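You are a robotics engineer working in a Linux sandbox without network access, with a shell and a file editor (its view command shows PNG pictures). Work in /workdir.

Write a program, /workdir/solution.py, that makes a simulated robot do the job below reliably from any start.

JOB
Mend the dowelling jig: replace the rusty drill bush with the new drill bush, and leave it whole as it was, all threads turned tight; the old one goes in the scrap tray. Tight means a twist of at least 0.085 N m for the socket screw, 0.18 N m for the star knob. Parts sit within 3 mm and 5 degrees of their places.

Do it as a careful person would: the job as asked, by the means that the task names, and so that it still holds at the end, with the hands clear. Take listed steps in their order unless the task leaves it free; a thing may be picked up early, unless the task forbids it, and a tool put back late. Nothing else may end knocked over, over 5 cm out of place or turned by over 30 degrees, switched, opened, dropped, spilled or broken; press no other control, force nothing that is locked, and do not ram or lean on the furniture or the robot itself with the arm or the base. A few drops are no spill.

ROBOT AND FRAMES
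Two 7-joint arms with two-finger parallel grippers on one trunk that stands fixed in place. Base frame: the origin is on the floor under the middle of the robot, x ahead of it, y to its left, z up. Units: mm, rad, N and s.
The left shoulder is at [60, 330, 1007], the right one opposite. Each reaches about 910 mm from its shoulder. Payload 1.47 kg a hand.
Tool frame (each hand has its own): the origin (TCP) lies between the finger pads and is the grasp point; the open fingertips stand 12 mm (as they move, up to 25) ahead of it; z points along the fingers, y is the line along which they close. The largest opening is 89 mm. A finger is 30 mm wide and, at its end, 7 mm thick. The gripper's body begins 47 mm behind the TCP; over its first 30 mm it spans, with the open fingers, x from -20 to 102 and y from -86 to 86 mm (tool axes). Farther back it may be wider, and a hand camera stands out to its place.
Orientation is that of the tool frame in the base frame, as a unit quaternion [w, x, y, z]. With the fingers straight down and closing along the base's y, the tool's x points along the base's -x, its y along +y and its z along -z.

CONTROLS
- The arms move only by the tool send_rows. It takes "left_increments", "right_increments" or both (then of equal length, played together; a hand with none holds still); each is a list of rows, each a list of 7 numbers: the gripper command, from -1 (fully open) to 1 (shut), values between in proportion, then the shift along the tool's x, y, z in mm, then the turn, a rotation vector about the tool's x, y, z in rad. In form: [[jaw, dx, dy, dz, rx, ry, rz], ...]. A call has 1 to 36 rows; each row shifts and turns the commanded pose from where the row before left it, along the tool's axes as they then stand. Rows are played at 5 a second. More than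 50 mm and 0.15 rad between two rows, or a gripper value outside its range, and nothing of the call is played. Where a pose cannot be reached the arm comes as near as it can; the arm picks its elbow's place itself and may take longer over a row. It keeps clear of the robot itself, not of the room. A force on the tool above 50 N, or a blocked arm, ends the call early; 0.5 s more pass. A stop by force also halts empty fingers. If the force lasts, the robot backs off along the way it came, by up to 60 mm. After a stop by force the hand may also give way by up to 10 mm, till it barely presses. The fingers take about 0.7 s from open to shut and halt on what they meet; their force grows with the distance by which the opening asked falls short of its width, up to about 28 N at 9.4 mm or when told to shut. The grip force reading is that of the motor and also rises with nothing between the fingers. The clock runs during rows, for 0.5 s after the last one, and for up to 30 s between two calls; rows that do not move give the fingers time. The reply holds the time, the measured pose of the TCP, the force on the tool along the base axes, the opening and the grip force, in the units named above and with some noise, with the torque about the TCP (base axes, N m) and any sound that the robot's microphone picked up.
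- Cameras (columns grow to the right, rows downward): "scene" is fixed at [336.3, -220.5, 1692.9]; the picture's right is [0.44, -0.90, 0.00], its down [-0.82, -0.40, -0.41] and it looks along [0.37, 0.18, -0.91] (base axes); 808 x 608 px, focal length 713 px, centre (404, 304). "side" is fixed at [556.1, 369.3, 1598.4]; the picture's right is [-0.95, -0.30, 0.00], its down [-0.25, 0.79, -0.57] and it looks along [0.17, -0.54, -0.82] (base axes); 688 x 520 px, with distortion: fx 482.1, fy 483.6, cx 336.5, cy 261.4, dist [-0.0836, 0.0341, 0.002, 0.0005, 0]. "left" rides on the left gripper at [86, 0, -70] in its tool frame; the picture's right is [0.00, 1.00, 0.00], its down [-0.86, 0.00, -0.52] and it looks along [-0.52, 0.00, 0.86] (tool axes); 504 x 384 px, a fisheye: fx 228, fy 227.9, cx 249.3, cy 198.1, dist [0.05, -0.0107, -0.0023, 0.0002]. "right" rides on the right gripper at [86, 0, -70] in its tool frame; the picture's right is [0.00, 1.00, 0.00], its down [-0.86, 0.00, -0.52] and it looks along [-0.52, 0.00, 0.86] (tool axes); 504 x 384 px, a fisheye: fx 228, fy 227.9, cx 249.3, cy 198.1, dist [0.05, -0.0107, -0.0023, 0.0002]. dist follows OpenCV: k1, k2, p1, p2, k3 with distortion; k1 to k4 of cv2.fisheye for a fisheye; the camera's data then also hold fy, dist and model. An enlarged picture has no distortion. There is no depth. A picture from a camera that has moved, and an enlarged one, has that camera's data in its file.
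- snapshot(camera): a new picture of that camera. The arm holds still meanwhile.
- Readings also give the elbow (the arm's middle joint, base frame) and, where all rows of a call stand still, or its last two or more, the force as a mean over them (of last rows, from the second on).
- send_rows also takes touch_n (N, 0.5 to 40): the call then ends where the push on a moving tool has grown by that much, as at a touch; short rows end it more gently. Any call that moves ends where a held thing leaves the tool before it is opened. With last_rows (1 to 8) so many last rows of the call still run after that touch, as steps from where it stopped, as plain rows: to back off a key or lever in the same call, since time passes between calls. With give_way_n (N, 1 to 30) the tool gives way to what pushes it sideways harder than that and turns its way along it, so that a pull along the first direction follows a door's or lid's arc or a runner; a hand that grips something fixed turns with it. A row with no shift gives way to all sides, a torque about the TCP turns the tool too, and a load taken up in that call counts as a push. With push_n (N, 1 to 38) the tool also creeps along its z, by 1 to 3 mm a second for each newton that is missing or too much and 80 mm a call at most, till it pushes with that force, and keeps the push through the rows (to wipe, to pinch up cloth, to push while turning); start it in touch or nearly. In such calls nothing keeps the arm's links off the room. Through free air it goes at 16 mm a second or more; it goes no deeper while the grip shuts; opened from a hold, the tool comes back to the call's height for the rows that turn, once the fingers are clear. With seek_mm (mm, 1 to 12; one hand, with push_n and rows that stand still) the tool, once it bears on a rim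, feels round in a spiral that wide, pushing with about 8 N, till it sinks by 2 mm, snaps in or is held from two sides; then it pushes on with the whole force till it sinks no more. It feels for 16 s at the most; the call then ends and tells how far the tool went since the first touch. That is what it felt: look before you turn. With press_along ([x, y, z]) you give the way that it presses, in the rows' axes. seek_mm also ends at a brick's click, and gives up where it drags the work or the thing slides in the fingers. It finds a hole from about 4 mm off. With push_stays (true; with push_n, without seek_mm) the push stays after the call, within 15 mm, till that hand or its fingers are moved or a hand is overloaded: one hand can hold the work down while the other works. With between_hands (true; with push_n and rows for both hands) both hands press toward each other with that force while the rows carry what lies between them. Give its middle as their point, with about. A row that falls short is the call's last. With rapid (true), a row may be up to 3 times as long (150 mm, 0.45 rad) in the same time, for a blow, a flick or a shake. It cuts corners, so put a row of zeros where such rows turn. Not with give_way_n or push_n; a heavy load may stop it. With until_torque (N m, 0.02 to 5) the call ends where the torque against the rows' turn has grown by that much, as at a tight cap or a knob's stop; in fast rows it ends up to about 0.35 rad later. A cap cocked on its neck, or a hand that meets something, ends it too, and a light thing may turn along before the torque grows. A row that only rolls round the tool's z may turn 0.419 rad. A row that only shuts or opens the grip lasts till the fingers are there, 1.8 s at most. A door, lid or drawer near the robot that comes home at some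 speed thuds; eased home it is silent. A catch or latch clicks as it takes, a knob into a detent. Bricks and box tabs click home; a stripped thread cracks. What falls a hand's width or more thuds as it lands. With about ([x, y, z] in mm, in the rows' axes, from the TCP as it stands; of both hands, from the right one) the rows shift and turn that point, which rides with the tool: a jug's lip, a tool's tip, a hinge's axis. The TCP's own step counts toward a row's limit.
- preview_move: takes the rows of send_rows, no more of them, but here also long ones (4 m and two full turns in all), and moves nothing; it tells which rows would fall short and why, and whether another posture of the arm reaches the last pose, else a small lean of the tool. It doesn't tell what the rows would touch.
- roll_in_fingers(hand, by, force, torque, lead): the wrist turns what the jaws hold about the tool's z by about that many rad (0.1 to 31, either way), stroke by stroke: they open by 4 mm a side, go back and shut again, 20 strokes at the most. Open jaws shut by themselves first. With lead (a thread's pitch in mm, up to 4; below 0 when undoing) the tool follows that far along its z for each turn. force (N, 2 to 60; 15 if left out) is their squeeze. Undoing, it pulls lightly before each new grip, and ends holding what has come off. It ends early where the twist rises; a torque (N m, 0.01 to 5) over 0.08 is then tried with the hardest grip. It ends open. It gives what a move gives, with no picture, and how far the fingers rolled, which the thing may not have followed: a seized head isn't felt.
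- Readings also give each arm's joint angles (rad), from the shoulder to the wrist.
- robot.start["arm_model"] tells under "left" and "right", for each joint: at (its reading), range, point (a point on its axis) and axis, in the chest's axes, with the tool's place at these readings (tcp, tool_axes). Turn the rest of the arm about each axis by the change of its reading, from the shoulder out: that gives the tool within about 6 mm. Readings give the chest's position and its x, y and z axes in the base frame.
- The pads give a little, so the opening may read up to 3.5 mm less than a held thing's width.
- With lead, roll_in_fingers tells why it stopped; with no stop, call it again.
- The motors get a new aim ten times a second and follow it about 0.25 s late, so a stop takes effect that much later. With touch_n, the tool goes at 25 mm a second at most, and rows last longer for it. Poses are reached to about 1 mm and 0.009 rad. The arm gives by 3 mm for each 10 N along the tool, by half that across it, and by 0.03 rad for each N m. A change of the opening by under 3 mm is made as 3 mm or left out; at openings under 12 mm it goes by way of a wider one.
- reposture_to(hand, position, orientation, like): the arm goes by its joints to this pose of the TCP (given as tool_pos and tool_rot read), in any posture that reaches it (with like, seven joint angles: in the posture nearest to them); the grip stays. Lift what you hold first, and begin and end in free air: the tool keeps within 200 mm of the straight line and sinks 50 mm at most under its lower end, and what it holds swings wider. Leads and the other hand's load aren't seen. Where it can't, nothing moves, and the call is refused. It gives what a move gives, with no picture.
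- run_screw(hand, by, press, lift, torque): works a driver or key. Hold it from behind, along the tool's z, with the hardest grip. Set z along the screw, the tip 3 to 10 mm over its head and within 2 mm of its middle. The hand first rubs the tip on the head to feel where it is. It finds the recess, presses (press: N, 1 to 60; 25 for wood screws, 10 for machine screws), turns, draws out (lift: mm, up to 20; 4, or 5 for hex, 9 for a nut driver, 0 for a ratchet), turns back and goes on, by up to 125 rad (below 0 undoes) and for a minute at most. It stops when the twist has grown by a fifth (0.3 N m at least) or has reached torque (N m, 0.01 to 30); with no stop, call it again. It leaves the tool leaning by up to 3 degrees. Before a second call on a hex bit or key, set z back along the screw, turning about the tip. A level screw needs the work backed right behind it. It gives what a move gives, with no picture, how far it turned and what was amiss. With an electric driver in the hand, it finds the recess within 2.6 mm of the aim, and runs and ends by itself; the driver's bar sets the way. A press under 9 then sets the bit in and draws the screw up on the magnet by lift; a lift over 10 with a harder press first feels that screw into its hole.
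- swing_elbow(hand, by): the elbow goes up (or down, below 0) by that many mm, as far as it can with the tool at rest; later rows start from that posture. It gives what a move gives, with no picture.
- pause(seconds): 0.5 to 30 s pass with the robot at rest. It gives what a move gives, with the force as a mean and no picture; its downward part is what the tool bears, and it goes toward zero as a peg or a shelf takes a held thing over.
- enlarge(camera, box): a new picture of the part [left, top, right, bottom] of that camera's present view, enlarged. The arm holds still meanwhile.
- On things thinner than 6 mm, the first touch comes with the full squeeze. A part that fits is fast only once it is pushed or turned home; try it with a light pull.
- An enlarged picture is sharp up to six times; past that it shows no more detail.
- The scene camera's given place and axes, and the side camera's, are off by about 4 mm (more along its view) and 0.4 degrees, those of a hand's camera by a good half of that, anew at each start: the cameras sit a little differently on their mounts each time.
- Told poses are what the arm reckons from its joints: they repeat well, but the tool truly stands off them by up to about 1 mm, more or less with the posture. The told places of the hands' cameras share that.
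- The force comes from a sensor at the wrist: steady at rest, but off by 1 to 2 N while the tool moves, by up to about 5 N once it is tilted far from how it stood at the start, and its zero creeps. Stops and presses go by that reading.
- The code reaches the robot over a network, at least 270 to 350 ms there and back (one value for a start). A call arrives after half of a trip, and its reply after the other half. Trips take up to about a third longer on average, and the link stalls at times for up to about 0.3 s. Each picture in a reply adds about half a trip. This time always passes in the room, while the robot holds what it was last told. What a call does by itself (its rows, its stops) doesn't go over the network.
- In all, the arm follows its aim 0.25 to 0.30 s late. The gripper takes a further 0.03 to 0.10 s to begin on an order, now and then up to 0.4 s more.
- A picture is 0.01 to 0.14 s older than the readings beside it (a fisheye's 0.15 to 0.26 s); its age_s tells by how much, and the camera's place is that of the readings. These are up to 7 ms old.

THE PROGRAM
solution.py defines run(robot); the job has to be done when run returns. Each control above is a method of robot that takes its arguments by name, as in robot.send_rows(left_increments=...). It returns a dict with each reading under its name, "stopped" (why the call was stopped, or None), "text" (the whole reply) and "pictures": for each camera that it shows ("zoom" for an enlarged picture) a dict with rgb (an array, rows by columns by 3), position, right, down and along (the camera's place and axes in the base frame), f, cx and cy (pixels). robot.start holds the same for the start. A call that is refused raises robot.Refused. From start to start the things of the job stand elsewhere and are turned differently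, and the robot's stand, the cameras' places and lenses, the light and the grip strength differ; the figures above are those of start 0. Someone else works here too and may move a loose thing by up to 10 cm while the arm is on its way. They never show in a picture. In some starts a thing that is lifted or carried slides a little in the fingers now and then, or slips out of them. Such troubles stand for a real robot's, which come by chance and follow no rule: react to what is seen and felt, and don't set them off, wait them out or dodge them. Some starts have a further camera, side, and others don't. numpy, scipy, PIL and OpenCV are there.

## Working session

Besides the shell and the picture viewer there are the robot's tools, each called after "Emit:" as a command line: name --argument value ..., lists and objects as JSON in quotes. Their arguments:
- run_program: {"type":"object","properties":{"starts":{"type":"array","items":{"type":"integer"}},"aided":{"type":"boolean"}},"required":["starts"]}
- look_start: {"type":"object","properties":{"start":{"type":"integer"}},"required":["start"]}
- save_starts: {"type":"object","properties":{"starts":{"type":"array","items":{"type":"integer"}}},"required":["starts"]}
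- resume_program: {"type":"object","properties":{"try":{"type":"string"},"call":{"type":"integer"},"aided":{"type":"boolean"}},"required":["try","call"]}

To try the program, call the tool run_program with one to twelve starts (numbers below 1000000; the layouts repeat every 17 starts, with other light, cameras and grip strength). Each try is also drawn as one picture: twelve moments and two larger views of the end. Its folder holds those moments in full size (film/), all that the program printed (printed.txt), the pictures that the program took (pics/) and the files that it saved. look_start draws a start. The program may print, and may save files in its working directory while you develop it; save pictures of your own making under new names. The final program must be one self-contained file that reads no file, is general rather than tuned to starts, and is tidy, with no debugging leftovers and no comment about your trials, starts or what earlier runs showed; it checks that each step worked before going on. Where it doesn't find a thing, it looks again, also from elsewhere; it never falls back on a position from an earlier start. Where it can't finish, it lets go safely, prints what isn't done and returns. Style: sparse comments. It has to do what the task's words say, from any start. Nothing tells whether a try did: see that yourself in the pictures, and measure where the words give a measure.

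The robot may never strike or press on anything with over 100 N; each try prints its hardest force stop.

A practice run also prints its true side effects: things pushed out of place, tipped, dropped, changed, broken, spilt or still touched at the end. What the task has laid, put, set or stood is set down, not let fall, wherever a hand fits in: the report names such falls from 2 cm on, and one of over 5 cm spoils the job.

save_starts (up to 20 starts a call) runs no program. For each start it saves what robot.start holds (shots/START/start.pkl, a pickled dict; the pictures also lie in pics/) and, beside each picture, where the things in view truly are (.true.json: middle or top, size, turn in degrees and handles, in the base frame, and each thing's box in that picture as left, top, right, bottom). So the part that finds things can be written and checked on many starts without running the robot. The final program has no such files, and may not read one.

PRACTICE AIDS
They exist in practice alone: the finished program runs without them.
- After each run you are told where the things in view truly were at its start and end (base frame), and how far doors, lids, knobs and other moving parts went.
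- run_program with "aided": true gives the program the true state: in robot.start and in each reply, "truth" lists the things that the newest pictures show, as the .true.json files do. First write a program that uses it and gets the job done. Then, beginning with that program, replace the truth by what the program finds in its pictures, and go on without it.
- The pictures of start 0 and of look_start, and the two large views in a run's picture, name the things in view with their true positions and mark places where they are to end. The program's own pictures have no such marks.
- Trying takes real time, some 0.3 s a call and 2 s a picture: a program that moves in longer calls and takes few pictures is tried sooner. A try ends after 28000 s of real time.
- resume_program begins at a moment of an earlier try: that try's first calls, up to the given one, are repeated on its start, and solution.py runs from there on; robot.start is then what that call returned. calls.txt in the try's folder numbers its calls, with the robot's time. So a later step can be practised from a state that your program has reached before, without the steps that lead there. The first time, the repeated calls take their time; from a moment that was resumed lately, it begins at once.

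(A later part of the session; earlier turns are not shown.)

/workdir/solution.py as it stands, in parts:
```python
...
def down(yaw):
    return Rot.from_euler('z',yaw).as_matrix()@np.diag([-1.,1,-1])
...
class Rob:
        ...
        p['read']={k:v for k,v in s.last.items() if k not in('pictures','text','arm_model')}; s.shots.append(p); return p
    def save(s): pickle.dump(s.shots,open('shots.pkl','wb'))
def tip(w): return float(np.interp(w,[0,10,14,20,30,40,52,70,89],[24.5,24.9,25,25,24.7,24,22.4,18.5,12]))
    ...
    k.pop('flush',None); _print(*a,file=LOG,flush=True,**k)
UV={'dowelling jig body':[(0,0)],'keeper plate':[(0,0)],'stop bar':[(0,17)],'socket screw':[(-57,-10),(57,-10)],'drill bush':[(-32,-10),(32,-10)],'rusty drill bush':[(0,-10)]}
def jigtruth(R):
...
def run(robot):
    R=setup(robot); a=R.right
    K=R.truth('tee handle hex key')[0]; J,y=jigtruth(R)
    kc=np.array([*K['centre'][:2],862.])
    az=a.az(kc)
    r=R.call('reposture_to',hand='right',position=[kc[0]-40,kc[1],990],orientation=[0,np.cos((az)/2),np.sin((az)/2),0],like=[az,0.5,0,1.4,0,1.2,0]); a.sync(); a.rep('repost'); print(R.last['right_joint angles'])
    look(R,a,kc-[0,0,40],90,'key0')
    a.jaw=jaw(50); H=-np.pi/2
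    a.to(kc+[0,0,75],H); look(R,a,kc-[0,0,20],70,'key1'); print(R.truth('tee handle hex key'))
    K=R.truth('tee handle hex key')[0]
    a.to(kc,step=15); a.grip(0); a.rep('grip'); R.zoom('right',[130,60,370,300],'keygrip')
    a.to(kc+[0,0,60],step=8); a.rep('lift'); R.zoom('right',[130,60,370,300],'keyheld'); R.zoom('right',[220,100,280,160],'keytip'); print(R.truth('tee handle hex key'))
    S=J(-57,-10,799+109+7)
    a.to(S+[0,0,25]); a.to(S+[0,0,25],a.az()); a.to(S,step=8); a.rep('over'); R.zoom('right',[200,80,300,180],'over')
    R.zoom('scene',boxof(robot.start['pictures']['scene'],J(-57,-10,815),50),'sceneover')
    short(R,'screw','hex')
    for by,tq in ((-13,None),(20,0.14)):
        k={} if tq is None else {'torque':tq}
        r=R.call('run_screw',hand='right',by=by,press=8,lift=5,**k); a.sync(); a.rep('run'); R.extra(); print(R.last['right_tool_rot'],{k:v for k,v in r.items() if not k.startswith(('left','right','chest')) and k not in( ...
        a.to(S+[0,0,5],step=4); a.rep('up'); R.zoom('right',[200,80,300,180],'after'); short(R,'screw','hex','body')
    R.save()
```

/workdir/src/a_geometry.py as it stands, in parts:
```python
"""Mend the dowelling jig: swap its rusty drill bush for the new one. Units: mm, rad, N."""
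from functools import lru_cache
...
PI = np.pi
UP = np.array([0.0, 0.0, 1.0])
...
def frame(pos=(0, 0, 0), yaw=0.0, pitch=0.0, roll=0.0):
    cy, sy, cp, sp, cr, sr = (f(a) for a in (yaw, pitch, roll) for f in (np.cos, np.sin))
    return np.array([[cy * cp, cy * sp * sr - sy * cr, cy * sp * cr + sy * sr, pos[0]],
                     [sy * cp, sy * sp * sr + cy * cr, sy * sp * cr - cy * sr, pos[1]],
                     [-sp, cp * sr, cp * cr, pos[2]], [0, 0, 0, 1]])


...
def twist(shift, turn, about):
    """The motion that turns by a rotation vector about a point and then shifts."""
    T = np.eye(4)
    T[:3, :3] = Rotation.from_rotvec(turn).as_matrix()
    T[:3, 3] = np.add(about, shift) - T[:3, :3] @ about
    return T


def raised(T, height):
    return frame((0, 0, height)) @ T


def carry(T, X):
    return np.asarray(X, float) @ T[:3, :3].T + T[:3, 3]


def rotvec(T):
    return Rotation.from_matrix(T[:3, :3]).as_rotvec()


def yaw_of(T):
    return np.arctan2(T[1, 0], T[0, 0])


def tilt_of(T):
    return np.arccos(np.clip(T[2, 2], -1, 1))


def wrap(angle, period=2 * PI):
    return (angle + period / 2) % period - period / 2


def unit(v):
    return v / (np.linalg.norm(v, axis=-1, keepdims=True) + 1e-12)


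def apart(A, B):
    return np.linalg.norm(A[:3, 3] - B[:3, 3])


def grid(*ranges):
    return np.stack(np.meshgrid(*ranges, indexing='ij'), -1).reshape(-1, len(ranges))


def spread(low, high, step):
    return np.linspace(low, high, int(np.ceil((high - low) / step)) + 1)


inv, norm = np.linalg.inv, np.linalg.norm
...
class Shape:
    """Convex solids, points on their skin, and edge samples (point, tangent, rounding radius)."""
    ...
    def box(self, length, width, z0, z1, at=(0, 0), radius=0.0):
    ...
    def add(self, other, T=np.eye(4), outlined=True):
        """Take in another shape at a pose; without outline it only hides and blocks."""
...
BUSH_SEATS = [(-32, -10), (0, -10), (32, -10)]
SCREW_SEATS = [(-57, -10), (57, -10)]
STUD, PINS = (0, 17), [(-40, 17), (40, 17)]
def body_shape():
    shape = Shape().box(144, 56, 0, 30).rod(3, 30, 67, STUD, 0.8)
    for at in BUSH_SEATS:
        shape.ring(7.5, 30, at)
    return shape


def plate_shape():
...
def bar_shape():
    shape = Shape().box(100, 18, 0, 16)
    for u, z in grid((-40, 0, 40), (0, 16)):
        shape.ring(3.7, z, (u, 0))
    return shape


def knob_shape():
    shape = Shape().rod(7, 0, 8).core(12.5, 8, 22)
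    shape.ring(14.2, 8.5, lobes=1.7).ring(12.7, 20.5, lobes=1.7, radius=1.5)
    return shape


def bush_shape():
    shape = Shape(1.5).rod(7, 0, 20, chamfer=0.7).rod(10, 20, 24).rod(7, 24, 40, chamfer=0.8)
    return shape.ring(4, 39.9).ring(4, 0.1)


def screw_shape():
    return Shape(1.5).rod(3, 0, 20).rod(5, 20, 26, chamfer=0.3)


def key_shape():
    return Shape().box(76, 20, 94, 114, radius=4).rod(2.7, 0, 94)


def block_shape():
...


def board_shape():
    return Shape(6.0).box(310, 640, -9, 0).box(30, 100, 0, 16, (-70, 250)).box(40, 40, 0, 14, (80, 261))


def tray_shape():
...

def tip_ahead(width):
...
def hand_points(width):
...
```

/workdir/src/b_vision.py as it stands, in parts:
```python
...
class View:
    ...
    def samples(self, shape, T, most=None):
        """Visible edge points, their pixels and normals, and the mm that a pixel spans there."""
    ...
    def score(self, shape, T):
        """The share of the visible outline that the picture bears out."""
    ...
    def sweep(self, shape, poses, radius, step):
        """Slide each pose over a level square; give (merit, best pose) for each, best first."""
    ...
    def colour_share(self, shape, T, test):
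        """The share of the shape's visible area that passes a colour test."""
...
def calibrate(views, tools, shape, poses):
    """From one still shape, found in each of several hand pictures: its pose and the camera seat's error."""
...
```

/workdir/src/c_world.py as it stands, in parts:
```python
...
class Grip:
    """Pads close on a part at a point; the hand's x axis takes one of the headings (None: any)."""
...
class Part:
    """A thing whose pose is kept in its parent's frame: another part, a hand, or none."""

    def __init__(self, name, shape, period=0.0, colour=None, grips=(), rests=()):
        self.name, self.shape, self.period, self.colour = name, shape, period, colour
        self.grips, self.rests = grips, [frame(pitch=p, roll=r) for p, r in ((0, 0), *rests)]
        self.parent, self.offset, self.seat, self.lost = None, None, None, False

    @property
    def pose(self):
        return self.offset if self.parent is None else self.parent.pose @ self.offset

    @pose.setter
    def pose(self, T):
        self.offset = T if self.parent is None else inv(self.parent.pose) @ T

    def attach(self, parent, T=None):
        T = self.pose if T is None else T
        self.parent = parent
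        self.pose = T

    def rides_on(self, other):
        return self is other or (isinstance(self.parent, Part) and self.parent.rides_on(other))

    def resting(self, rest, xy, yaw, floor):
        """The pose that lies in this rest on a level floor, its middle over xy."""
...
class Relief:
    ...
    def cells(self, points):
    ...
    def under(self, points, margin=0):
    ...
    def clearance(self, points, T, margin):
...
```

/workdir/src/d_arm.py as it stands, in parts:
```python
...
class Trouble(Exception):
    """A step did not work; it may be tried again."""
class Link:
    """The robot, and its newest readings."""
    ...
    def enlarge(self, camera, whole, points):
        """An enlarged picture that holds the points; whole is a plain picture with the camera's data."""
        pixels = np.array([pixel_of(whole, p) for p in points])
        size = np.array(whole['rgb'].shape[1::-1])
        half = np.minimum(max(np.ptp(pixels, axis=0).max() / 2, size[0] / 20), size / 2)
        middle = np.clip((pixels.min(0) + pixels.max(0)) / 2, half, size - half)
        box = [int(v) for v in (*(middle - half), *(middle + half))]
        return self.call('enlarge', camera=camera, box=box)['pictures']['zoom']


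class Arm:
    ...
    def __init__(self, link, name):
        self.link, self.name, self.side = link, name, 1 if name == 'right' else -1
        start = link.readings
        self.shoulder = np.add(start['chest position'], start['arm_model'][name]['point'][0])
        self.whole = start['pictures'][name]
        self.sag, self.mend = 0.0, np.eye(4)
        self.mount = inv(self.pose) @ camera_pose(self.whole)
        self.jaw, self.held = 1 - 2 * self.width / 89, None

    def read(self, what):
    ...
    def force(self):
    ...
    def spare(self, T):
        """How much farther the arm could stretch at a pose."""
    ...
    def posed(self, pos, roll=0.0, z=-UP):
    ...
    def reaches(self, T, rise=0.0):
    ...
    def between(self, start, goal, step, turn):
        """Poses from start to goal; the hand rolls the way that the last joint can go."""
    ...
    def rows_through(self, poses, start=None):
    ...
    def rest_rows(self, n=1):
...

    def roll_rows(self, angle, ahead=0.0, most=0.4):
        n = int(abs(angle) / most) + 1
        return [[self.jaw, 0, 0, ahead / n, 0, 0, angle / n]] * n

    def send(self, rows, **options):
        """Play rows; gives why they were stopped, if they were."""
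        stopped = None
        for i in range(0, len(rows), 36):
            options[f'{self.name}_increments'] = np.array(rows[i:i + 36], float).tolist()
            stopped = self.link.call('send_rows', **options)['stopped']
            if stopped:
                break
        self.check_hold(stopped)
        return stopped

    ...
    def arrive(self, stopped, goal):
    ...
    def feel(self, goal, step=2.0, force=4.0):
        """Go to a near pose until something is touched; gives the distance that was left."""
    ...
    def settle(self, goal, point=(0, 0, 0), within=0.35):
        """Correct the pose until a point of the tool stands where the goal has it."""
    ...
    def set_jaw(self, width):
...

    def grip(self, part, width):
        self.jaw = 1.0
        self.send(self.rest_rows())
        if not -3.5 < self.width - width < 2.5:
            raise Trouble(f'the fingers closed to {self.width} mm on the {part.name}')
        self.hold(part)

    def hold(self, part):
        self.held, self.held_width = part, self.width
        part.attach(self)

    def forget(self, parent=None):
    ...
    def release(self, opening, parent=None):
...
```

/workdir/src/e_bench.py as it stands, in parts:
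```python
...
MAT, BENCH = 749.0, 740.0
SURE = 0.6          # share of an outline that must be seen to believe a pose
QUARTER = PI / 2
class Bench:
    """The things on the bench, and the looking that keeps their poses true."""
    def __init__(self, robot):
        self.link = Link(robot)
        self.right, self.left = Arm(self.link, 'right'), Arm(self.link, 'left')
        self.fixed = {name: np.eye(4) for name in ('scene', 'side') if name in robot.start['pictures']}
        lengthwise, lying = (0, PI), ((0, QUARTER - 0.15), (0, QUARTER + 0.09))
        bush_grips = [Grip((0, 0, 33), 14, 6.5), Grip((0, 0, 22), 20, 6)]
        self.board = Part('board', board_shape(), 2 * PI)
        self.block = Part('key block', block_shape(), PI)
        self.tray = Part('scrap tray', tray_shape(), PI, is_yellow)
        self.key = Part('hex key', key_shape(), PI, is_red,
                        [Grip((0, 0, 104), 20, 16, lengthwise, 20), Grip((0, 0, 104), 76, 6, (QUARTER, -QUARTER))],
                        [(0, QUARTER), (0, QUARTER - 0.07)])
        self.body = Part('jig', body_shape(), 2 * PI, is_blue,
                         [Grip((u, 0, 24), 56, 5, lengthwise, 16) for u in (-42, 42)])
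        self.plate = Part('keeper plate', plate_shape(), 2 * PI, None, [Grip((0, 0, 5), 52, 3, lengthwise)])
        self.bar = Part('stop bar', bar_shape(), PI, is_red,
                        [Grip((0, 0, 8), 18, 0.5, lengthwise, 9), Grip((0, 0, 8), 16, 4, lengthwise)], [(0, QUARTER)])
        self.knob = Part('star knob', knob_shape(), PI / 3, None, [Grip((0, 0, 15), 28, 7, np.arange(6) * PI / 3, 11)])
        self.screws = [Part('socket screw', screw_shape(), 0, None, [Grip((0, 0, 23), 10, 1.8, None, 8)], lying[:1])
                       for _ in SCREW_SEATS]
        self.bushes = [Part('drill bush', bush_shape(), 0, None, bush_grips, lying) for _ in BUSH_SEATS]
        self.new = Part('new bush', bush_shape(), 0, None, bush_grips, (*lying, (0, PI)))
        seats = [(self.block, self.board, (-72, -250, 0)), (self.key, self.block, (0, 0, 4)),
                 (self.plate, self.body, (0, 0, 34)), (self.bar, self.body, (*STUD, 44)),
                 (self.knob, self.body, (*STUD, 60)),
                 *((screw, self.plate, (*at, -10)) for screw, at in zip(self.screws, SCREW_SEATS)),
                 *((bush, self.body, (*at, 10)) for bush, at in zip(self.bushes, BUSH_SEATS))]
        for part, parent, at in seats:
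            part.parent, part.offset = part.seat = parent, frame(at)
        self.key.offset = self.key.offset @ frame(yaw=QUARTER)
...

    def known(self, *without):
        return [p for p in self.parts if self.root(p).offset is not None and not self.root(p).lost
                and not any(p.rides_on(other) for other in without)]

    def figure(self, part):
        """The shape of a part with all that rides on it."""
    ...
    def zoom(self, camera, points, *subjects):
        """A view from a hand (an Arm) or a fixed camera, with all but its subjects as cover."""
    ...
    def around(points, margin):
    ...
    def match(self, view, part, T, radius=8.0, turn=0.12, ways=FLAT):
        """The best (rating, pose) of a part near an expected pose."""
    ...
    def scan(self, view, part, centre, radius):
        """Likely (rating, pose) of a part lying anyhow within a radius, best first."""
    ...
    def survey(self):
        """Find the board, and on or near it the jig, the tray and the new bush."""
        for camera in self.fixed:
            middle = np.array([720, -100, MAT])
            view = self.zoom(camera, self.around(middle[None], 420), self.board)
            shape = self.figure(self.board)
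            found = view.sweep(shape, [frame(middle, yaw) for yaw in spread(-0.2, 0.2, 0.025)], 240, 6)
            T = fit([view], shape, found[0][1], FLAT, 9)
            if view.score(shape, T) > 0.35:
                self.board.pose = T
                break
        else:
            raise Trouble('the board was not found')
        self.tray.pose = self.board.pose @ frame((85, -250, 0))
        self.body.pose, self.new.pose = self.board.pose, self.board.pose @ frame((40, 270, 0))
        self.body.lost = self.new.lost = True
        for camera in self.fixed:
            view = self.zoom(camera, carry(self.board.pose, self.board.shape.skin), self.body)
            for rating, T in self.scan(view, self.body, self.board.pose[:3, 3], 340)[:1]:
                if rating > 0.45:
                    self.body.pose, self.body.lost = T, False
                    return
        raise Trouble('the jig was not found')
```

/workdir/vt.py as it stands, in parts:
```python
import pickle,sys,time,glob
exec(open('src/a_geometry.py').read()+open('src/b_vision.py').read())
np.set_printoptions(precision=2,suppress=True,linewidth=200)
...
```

View /workdir/m.png

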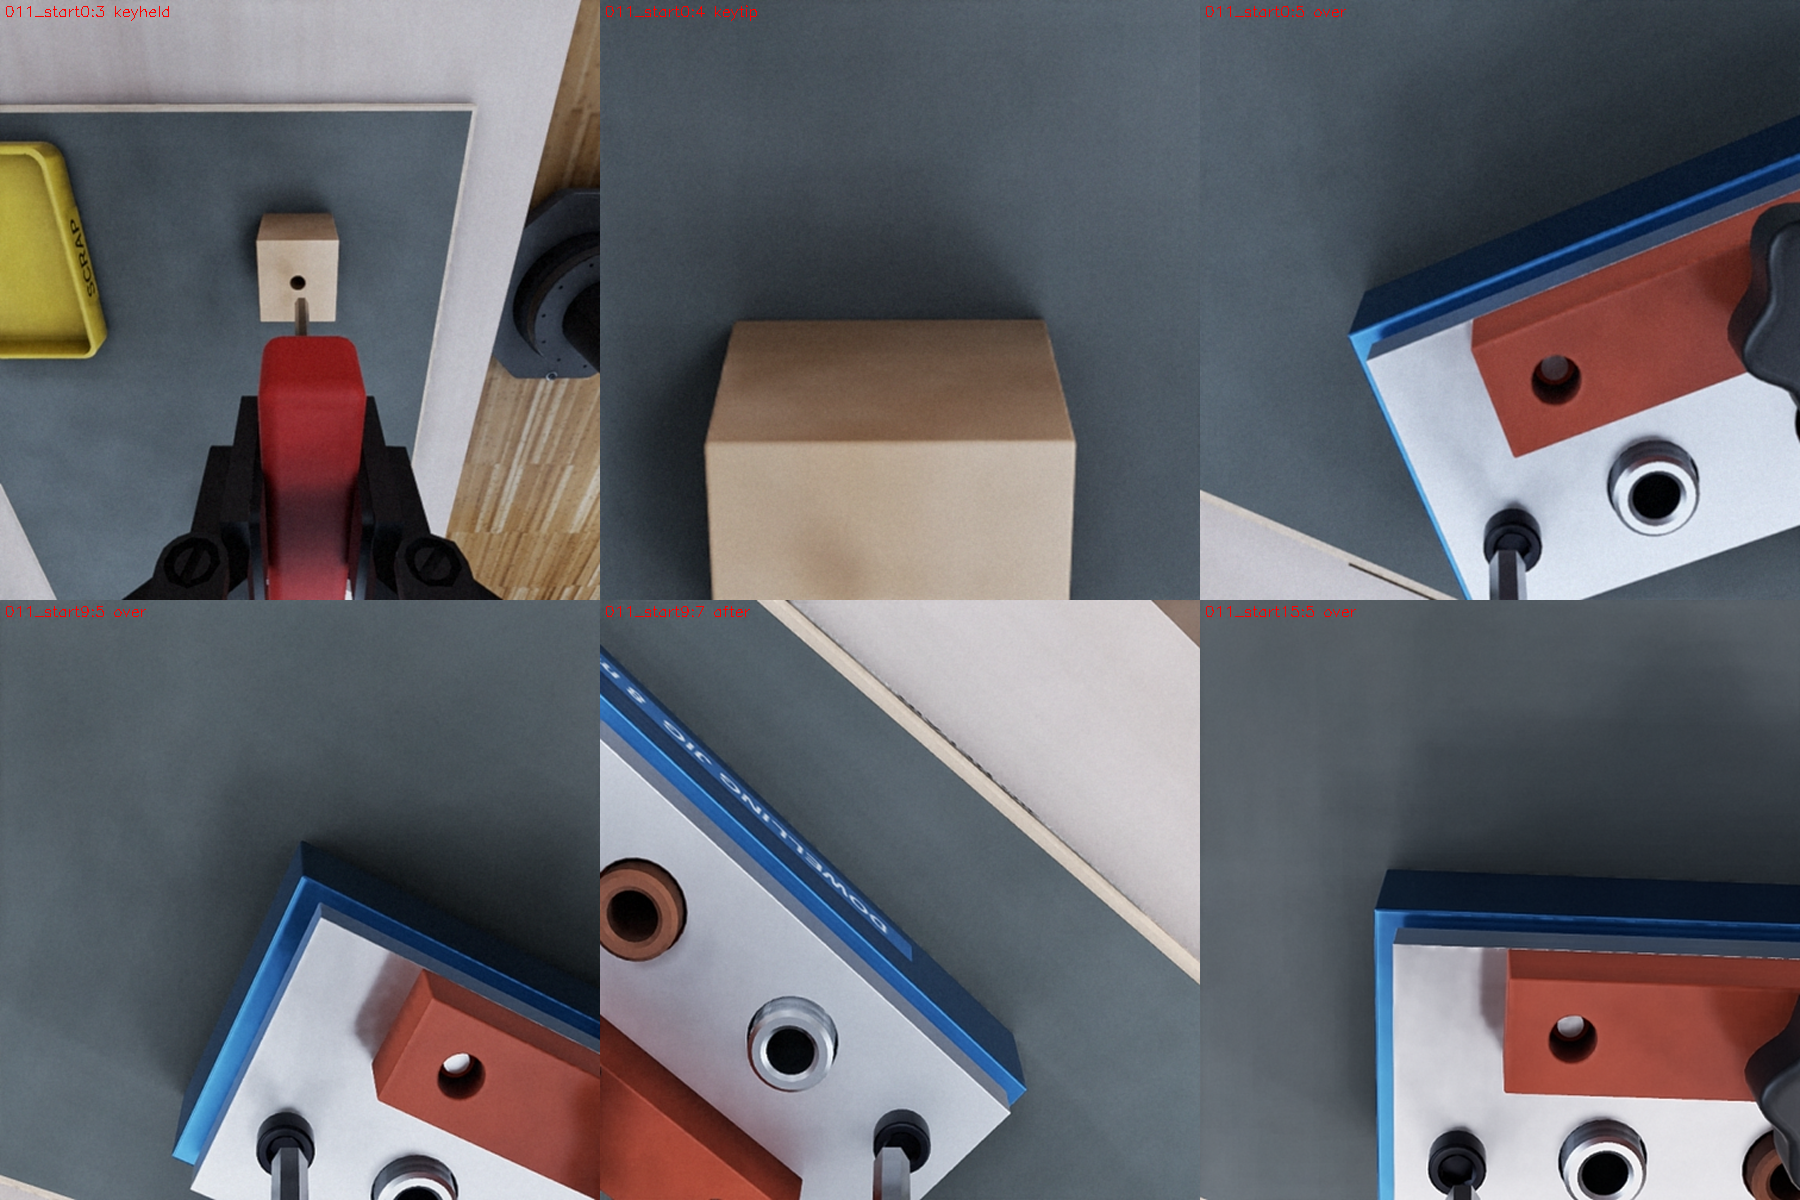

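```bash
cd /workdir; python3 - <<'E'
import re
def sub(f,a,b,n=1):
    s=open(f).read(); assert s.count(a)>=1,(f,a); open(f,'w').write(s.replace(a,b) if n==0 else s.replace(a,b,n))
A,C,D,E,F=['src/'+x for x in('a_geometry.py','c_world.py','d_arm.py','e_bench.py','f_hands.py')]
sub(A,'''def board_shape():
    return Shape(6.0).box(310, 640, -9, 0).box(30, 100, 0, 16, (-70, 250)).box(40, 40, 0, 14, (80, 261))
''','''def holder_shape():
    return Shape().box(30, 100, 0, 16)


def board_shape():
    return Shape(6.0).box(310, 640, -9, 0).box(40, 40, 0, 14, (80, 261))
''')
sub(C,'''    def __init__(self, name, shape, period=0.0, colour=None, grips=(), rests=()):
        self.name, self.shape, self.period, self.colour = name, shape, period, colour
''','''    def __init__(self, name, shape, period=0.0, colour=None, grips=(), rests=(), travel=0.0):
        self.name, self.shape, self.period, self.colour = name, shape, period, colour
        self.travel = travel        # how far it slides into or out of its seat
''')
sub(C,'''    def rides_on(self, other):''','''    @property
    def seated(self):
        return self.seat is not None and self.parent is self.seat[0]

    def rides_on(self, other):''')
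sub(D,'''    def roll_rows(self, angle, ahead=0.0, most=0.4):
        n = int(abs(angle) / most) + 1
        return [[self.jaw, 0, 0, ahead / n, 0, 0, angle / n]] * n
''','''    def shift_rows(self, shift, n=1):
        return [[self.jaw, *(self.pose[:3, :3].T @ shift / n), 0, 0, 0]] * n

    def roll_rows(self, angle, about, ahead=0.0, most=0.4):
        """Rows that roll the hand about a point of the tool."""
        n = int(abs(angle) / most) + 1
        return [[self.jaw, *twist(UP * ahead / n, UP * angle / n, about)[:3, 3], 0, 0, angle / n]] * n
''')
sub(D,'''    @property
    def last_joint(self):''','''    @property
    def torque(self):
        """The twist that resists a clockwise turn."""
        return self.read('torque')[2]

    @property
    def last_joint(self):''')
sub(D,'''    def grip(self, part, width):
        self.jaw = 1.0
        self.send(self.rest_rows())
        if not -3.5 < self.width - width < 2.5:
            raise Trouble(f'the fingers closed to {self.width} mm on the {part.name}')
        self.hold(part)

    def hold(self, part):
        self.held, self.held_width = part, self.width
        part.attach(self)
''','''    def shut(self, part, grip):
        self.jaw = 1.0
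        self.send(self.rest_rows())
        if not -3.5 < self.width - grip.width < 4.5:
            raise Trouble(f'the fingers closed to {self.width} mm on the {part.name}')

    def hold(self, part, grip):
        """Take the part to be in the fingers, which have centred it."""
        self.held, self.held_grip, self.held_width = part, grip, self.width
        part.attach(self)
        part.offset = frame((0, -carry(part.offset, grip.point)[1], 0)) @ part.offset

    def opening(self, grip):
        return min(grip.width + grip.gap, 89)
''')
sub(D,'''        self.jaw, self.held = 1 - 2 * self.width / 89, None
''','''        self.jaw = 1 - 2 * self.width / 89
        self.held = self.held_grip = self.held_width = None
''')
sub(D,'''
    def opening(self, grip):
        return min(grip.width + grip.gap, 89)
''','')
s=open(E).read()
a=s.index("        lengthwise, lying ="); b=s.index("    def known(")
s=s[:a]+'''        lengthwise, crosswise, sixfold = (0, PI), (QUARTER, -QUARTER), np.arange(6) * PI / 3
        lying = ((0, QUARTER - 0.15), (0, QUARTER + 0.09))
        bush_grips = [Grip((0, 0, 33), 14, 6.5), Grip((0, 0, 22), 20, 6)]
        self.board = Part('board', board_shape(), 2 * PI)
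        self.holder = Part('screw holder', holder_shape(), PI)
        self.block = Part('key block', block_shape(), PI)
        self.tray = Part('scrap tray', tray_shape(), PI, is_yellow)
        self.key = Part('hex key', key_shape(), PI, is_red,
                        [Grip((0, 0, 104), 20, 20, lengthwise, 20), Grip((0, 0, 104), 76, 6, crosswise)],
                        [(0, QUARTER), (0, QUARTER - 0.07)], 41)
        self.body = Part('jig', body_shape(), 2 * PI, is_blue,
                         [Grip((u, 0, 24), 56, 5, lengthwise, 16) for u in (-42, 42)])
        self.plate = Part('keeper plate', plate_shape(), 2 * PI, None, [Grip((0, 0, 5), 52, 3, lengthwise)], (), 33)
        self.bar = Part('stop bar', bar_shape(), PI, is_red,
                        [Grip((0, 0, 8), 18, 0.5, lengthwise, 9), Grip((0, 0, 8), 16, 4, lengthwise)],
                        [(0, QUARTER)], 23)
        self.knob = Part('star knob', knob_shape(), PI / 3, None, [Grip((0, 0, 15), 28, 7, sixfold, 11)], (), 7)
        self.screws = [Part('socket screw', screw_shape(), 0, None,
                            [Grip((6.5 * np.sign(u), 0, 23), 10, 1.4, lengthwise, 5), Grip((0, 0, 23), 10, 1.4, None, 8)],
                            lying[:1], 20) for u, _ in SCREW_SEATS]
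        self.bushes = [Part('drill bush', bush_shape(), 0, None, bush_grips, lying, 20) for _ in BUSH_SEATS]
        self.new = Part('new bush', bush_shape(), 0, None, bush_grips, (*lying, (0, PI)), 20)
        seats = [(self.key, self.block, frame((0, 0, 4), QUARTER)), (self.plate, self.body, frame((0, 0, 34))),
                 (self.bar, self.body, frame((*STUD, 44))), (self.knob, self.body, frame((*STUD, 60))),
                 *((screw, self.plate, frame((*at, -10))) for screw, at in zip(self.screws, SCREW_SEATS)),
                 *((bush, self.body, frame((*at, 10))) for bush, at in zip(self.bushes, BUSH_SEATS))]
        for part, *seat in seats:
            part.parent, part.offset = part.seat = seat
        self.fittings = {self.holder: (-70, 250, 0), self.block: (-72, -250, 0), self.tray: (85, -250, 0)}
        self.parts = [self.board, *self.fittings, self.body, self.new] + [part for part, _, _ in seats]

    def root(self, part):
        while isinstance(part.parent, Part) and part is not self.key:
            part = part.parent
        return part

'''+s[b:]
s=s.replace('''        return [p for p in self.parts if self.root(p).offset is not None and not self.root(p).lost
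                and not any(p.rides_on(other) for other in without)]
''','''        return [p for p in self.parts if self.board.offset is not None and not self.root(p).lost
                and not any(p.rides_on(other) for other in without)]
''')
s=s.replace('''            shape = self.figure(self.board)
''','''            shape = board_shape()
            for part, at in self.fittings.items():
                shape.add(part.shape, frame(at))
''')
s=s.replace('''        self.tray.pose = self.board.pose @ frame((85, -250, 0))
''','''        for part, at in self.fittings.items():
            part.pose = self.board.pose @ frame(at)
''')
open(E,'w').write(s)
E
cat > src/f_hands.py <<'E'


# ---------------------------------------------------------------- handling things

LEANS = np.radians(np.arange(-120, 121, 10))


class Plan:
    """An arm, its grasp in the part's frame, and the part's goal."""

    def __init__(self, arm, grip, grasp, goal):
        self.arm, self.grip, self.grasp, self.goal = arm, grip, grasp, goal


class Handler(Bench):
    """Finds, takes, carries and puts down."""
    SAFE = MAT + 120    # an empty hand travels above this

    def parking(self, arm):
        return arm.posed(arm.shoulder * [1, 1, 0] + [520, -210 * arm.side, 980])

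    def park(self, arm):
        if apart(arm.pose, self.parking(arm)) > 30:
            self.travel(arm, self.parking(arm))

    def hand(self, arm, opening=0):
        points = hand_points(round(max(arm.width, opening)))
        if arm.held:
            points = np.vstack([points, carry(arm.held.offset, self.figure(arm.held).skin)])
        return points

    def go(self, arm, goal, opening=0):
        self.park(self.left if arm is self.right else self.right)
        self.travel(arm, goal, 0 if arm.held else opening)

    def travel(self, arm, goal, opening=0):
        """Rise, pass over whatever is in the way and come down; a load is carried low."""
        relief, points, start = self.relief(), self.hand(arm, opening), arm.pose
        poses = [start] + arm.between(start, goal, 9, 0.046)
        margin, over = (6, 7) if arm.held else (9, 12)
        need = np.array([T[2, 3] + over - relief.clearance(points, T, margin) for T in poses])
        need = np.array([need[max(i - 2, 0):i + 3].max() for i in range(len(need))])
        if not arm.held and norm(goal[:2, 3] - start[:2, 3]) > 30:
            need = np.maximum(need, self.SAFE)
        index = np.arange(len(poses))
        level = np.linspace(start[2, 3], goal[2, 3], len(poses))
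        if arm.held:
            level = np.maximum(start[2, 3] - 9 * index, goal[2, 3] - 9 * index[::-1]).clip(level.min())
        heights = np.maximum(level, (need - 9 * abs(index[:, None] - index)).max(1))
        route = [raised(poses[i], heights[i] - poses[i][2, 3]) for i in sorted({*index[::3], index[-1]})]
        rows = []
        if heights[0] > start[2, 3] + 0.01:
            rows = arm.rows_through(arm.between(start, route[0], 25, 0.1)) + arm.rest_rows()
        if opening:
            arm.set_jaw(opening)
        rows += arm.rows_through(route[1:], route[0])
        if heights[-1] > goal[2, 3] + 0.01:
            rows += arm.rest_rows() + arm.rows_through(arm.between(route[-1], goal, 20, 0.1), route[-1])
        arm.arrive(arm.send(rows), goal)

    def lookout(self, point, height, arms, roll=0.0):
        """An arm, and its pose with the camera about over a point."""
        for back in (60, 20, 100, -20, 150, 210):
            for arm in arms:
                T = arm.posed((*point[:2], height), roll)
                T = arm.posed(carry(T, (-back, 0, 0)), roll)
                if arm.spare(T) > 15 and norm((T[:3, 3] - arm.shoulder)[:2]) > 470:
                    return arm, T
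        return None, None

    def arms_for(self, point):
        near = self.right.spare(self.right.posed((*point[:2], MAT + 150))) > -40
        return [self.right, self.left] if near or point[1] < 0 else [self.left, self.right]

    def see(self, arm, part):
        """Measure a part from where the hand is."""
        part = self.root(part)
        if not (self.measure(arm, part, 8, 0.12) or self.measure(arm, part, 24, 0.3)):
            part.lost = True
            raise Trouble(f'the {part.name} is not where it was')

    def measure(self, arm, part, radius, turn):
        outline = carry(part.pose, self.figure(part).skin)
        view = self.zoom(arm, self.around(outline, radius), part)
        rating, T = self.match(view, part, part.pose, radius, turn, np.eye(6) if part is self.key else FLAT)
        if rating > SURE:
            part.pose = T
        return rating > SURE

    def refine(self, arm, part, ways=FLAT):
        """A close look at one part of the jig; gives whether it is there."""
        view = self.zoom(arm, self.around(carry(part.pose, part.shape.skin), 6), part)
        T = fit([view], part.shape, part.pose, ways, 2.0)
        if view.score(part.shape, T) > 0.4:
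            part.pose = T
            return True
        return False

    def search(self, part):
        """Look for a part near its last place, then farther off and from other sides."""
        part.lost, last = True, part.pose
        middle = np.array([*carry(last, part.shape.skin.mean(0))[:2], MAT])
        tiles = middle + 230 * np.array([(0, -1, 0), (0, 1, 0), (1, 0, 0), (-1, 0, 0), (0, -2, 0)])
        looks = [(middle, 0.0), (middle, 'scene'), (middle, 2.0), (middle, 'side'), (middle, -2.0)]
        part.attach(None, last)
        for centre, source in looks + [(tile, source) for source in ('scene', 0.0) for tile in tiles]:
            if source in self.fixed:
                self.park(self.left)
                self.park(self.right)
            elif isinstance(source, str):
                continue
            else:
                source, T = self.lookout(centre, MAT + 190, self.arms_for(centre), source)
                if source is None:
                    continue
                self.go(source, T, 89)
            view = self.zoom(source, self.around(centre[None], 135), part)
            for rating, T in self.scan(view, part, centre, 130)[:2]:
                if rating > 0.5 and self.confirm(part, T):
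                    return
        raise Trouble(f'the {part.name} was not found')

    def confirm(self, part, T):
        """Check a likely pose from close by, against the other ways the part may lie there."""
        middle = carry(T, part.shape.skin.mean(0))
        arm, goal = self.lookout(middle, MAT + 150, self.arms_for(middle))
        if arm is None:
            return False
        self.go(arm, goal, 89)
        view = self.zoom(arm, self.around(carry(T, part.shape.skin), 14), part)
        floor = carry(T, part.shape.skin)[:, 2].min()
        poses = [T] + [part.resting(rest, middle[:2], yaw_of(T) + flip, floor)
                       for rest in part.rests for flip in (0, PI) if len(part.rests) > 1]
        rating, T = max((self.match(view, part, T, 12, 0.25) for T in poses), key=lambda f: f[0])
        if rating > SURE:
            part.pose, part.lost = T, False
        return rating > SURE

    def find(self, part):
        if self.root(part).lost:
            self.search(self.root(part))

    def inspect(self, arm):
        """Measure how the held part sits in the fingers."""
        part = arm.held
        shape = self.figure(part)
        for radius in (3, 12):
            view = self.zoom(arm, self.around(carry(part.pose, shape.skin), radius + 2), part)
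            moves = grid(spread(-radius, radius, radius / 3), spread(-radius, radius, radius / 2) / 40)
            poses = [arm.pose @ twist([0, 0, dz], [0, turn, 0], np.array([0, 0, 15])) @ part.offset
                     for dz, turn in moves]
            found = view.sweep(shape, poses, radius, radius / 5)[:4]
            poses = [fit([view], shape, T, np.eye(6), 1.5, shape.skin.mean(0))
                     for T in [part.pose] + [T for _, T in found]]
            ratings = [view.score(shape, T) - 0.01 * apart(T, part.pose) for T in poses]
            if max(ratings) > 0.55:
                part.pose = poses[np.argmax(ratings)]
                return
        raise Trouble(f'the {part.name} sits badly in the fingers')

    def grasps(self, part, arm, leans, roll):
        """(cost, grip, heading, lean) for the ways that a hand can come at a part, best first."""
        up, found = part.pose[2, :3], []
        for rank, grip in enumerate(part.grips):
            headings = grip.headings
            if headings is None:
                headings = np.arange(24) * PI / 12 if abs(up[2]) > 0.9 else np.arctan2(up[1], up[0]) + [0, PI]
            for heading, lean in grid(headings, leans):
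                T = part.pose @ grip.tool(heading, lean)
                slope = np.arccos(np.clip(-T[2, 2], -1, 1))
                if slope < 1.1 and abs(T[2, 1]) < 0.12 and arm.reaches(T, 45):
                    cost = 12 * slope + 3 * rank + abs(arm.roll(T) - roll) + 0.05 * max(40 - arm.spare(T), 0)
                    found.append((cost, grip, heading, lean))
        return sorted(found, key=lambda f: f[0])

    @staticmethod
    def fits(grip, T, relief):
        return all(relief.clearance(hand_points(width), T, 1) > 0.5 for width in (grip.width, grip.opening))

    def best_goal(self, arm, grip, grasp, goals, relief, roll=0.0, least=np.inf):
        best = None
        for cost, goal in goals:
            if cost >= least:
                break
            T = goal @ grasp
            cost += 0.3 * abs(arm.roll(T) - roll) + 6 * np.arccos(np.clip(-T[2, 2], -1, 1))
            if cost < least and T[2, 2] < -0.45 and arm.reaches(T, 30) and self.fits(grip, T, relief):
                best, least = goal, cost
        return least, best

    def plan(self, part, goals, arms, leans=(0.0,), roll=0.0):
        """The cheapest arm, grasp and goal with which a part can be taken and put, or None."""
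        relief, best, least = self.relief(part), None, np.inf
        for rank, arm in enumerate(arms):
            for cost, grip, heading, lean in self.grasps(part, arm, leans, roll):
                cost += 4 * rank
                if cost >= least:
                    break
                ways = grid([grip.depth, grip.depth / 2, 0], [0, 7, -7]) if abs(lean) > 0.01 else [(grip.depth, 0)]
                grasps = (grip.tool(heading, lean, depth - 7 * abs(np.sin(lean)), aside) for depth, aside in ways)
                grasp = next((G for G in grasps if self.fits(grip, part.pose @ G, relief)), None)
                if grasp is not None:
                    more, goal = self.best_goal(arm, grip, grasp, goals, relief, roll, least - cost)
                    if goal is not None:
                        best, least = Plan(arm, grip, grasp, goal), cost + more
        return best

    def spots(self, part, rest=np.eye(4)):
        """(cost, pose) of free places on the mat in easy reach of the right hand, best first."""
        relief, here, found = self.relief(part), part.pose, []
        room = relief.room(MAT)
        places = carry(self.board.pose, grid(spread(-150, 150, 10), spread(-310, 310, 10), [0]))
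        reach = norm((places - self.right.shoulder)[:, :2], axis=1)
        places = places[(reach > 500) & (reach < 680) & (room[relief.cells(places)] > 20)]
        near_key = np.maximum(130 - norm((places - self.block.pose[:3, 3])[:, :2], axis=1), 0)
        for turn in np.arange(-12, 12) * PI / 12:
            T = part.resting(rest, np.zeros(2), yaw_of(here) + turn, MAT)
            foot = carry(T, part.shape.skin)[::3] * [1, 1, 0]
            free = room[relief.cells(places[:, None] + foot)].min(0)
            cost = (norm((places - here[:3, 3])[:, :2], axis=1) / 40 + abs(turn) * (part.period > 2)
                    + np.maximum(28 - free, 0) / 2 + near_key / 10 + 1e3 * (free < 12))
            found += [(cost[i], frame((*places[i, :2], 0)) @ T) for i in np.argsort(cost)[:12] if cost[i] < 1e3]
        return sorted(found, key=lambda f: f[0])

    def approach(self, part, choose):
        """Plan, look from over the part, and bring the open fingers round it; gives the plan."""
        for _ in range(3):
            self.find(part)
            plan = choose()
            if plan is None:
                raise Trouble(f'there is no way to take the {part.name}')
            arm, T = plan.arm, part.pose @ plan.grasp
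            rise = max(self.SAFE - T[2, 3], 45)
            while rise > 45 and arm.spare(raised(T, rise)) < 8:
                rise -= 5
            self.go(arm, raised(T, rise), max(plan.grip.opening, 60))
            self.see(arm, part)
            if apart(T, part.pose @ plan.grasp) < 10:
                break
        if part is not self.root(part):
            self.refine(arm, part, FLAT if part.period else SHIFT)
        T = part.pose @ plan.grasp
        top = carry(part.pose, self.figure(part).skin)[:, 2].max()
        over = raised(T, min(top + 29 - T[2, 3], rise))
        arm.set_jaw(plan.grip.opening)
        arm.move(over, 20)
        arm.settle(over, within=0.6)
        if arm.feel(T, 4) > 3:
            raise Trouble(f'the fingers met something over the {part.name}')
        return plan

    def take(self, part, choose):
        plan = self.approach(part, choose)
        plan.arm.shut(part, plan.grip)
        plan.arm.hold(part, plan.grip)
        return plan

    @staticmethod
    def draw_out(arm):
        """Lift the held part straight out of its seat; it must come freely."""
        part = arm.held
        if arm.send(arm.shift_rows((part.travel + 4) * UP, int(part.travel / 4) + 1), touch_n=5.5):
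            raise Trouble(f'the {part.name} is stuck')

    def put(self, arm, goal):
        """Set the held part down by feel."""
        T = goal @ inv(arm.held.offset)
        self.go(arm, raised(T, 17 if arm.held is self.plate else 8))
        arm.feel(raised(T, -7), 2, 3)
        self.let_go(arm)

    def let_go(self, arm, parent=None):
        part = arm.held
        arm.release(arm.held_grip.opening, parent)
        if parent is None:
            self.lay(part)
        self.withdraw(arm, part)

    def withdraw(self, arm, part):
        top = carry(part.pose, self.figure(part).skin)[:, 2].max()
        arm.move(raised(arm.pose, top + 38 - arm.pose[2, 3]), 15)

    def lay(self, part):
        """Take a part that was let go to be lying in its nearest rest."""
        T = part.pose
        middle = carry(T, part.shape.skin)
        middle = (middle.min(0) + middle.max(0))[:2] / 2
        rest = max(part.rests, key=lambda R: R[2, 2] * T[2, 2] + norm(R[2, :2]) * norm(T[2, :2]))
        yaw = yaw_of(T) if abs(rest[2, 2]) > 0.9 else np.arctan2(T[1, 2], T[0, 2]) - np.arctan2(rest[1, 2], rest[0, 2])
        part.pose = part.resting(rest, middle, yaw, min(self.relief(part).under(middle), MAT + 4))

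    def set_aside(self, arm):
        """Put the held part on a free place, in the rest that suits the grasp best."""
        part = arm.held
        for rest in part.rests:
            _, goal = self.best_goal(arm, arm.held_grip, inv(part.offset), self.spots(part, rest), self.relief())
            if goal is not None:
                return self.put(arm, goal)
        raise Trouble(f'there is no room for the {part.name}')

    def handy(self, part):
        """Whether a part stands upright and clear on the mat, in reach of the right hand."""
        if part.parent is not None or tilt_of(part.pose) > 0.1:
            return False
        clear = self.relief(part).clearance(part.shape.skin, raised(part.pose, 3), 8) > 0
        return clear and self.plan(part, [(0, part.pose)], [self.right]) is not None

    def fetch(self, part):
        """Bring a loose part, however it lies, to stand handy."""
        arms = [self.right, self.left]

        def choose():
            plans = (self.plan(part, self.spots(part, rest), arms, LEANS) for rest in part.rests[:2])
            return next((plan for plan in plans if plan), None)
        for _ in range(5):
            self.find(part)
            if self.handy(part):
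                return
            plan = self.take(part, choose)
            self.put(plan.arm, plan.goal)
        raise Trouble(f'the {part.name} could not be stood up')
E
cat > src/g_job.py <<'E'


# ---------------------------------------------------------------- threads

class Thread:
    """A knob or screw between the fingers, turned stroke by stroke; pitch 1 mm."""

    def __init__(self, arm, part, grip):
        self.arm, self.part, self.grip = arm, part, grip
        self.about = carry(inv(arm.pose), part.pose[:3, 3]) * [1, 0, 0] * (grip.point[0] != 0)
        self.centre = np.append(part.pose[:2, 3], (part.pose @ grip.tool(0))[2, 3])
        self.zero, self.rest = arm.force[2], arm.torque
        # An off-centre grip keeps the fingers clear of the next bush over this much roll.
        free = 2.0 if grip.point[0] else 2 * PI
        self.ends = {way: np.clip(arm.last_joint + way * free, -arm.ROLL, arm.ROLL) for way in (-1, 1)}

    def regrip(self, way):
        arm = self.arm
        back = self.ends[-way] - arm.last_joint
        if self.part.period:
            back = self.part.period * np.trunc(back / self.part.period)
        arm.set_jaw(self.grip.opening)
        drop = arm.pose[2, 3] - self.centre[2]
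        if arm.send(arm.rest_rows() + arm.roll_rows(back, self.about, drop) + arm.rest_rows(2)):
            raise Trouble(f'the fingers met something beside the {self.part.name}')
        self.zero, self.rest = arm.force[2], arm.torque
        miss = self.centre - carry(arm.pose, self.about)
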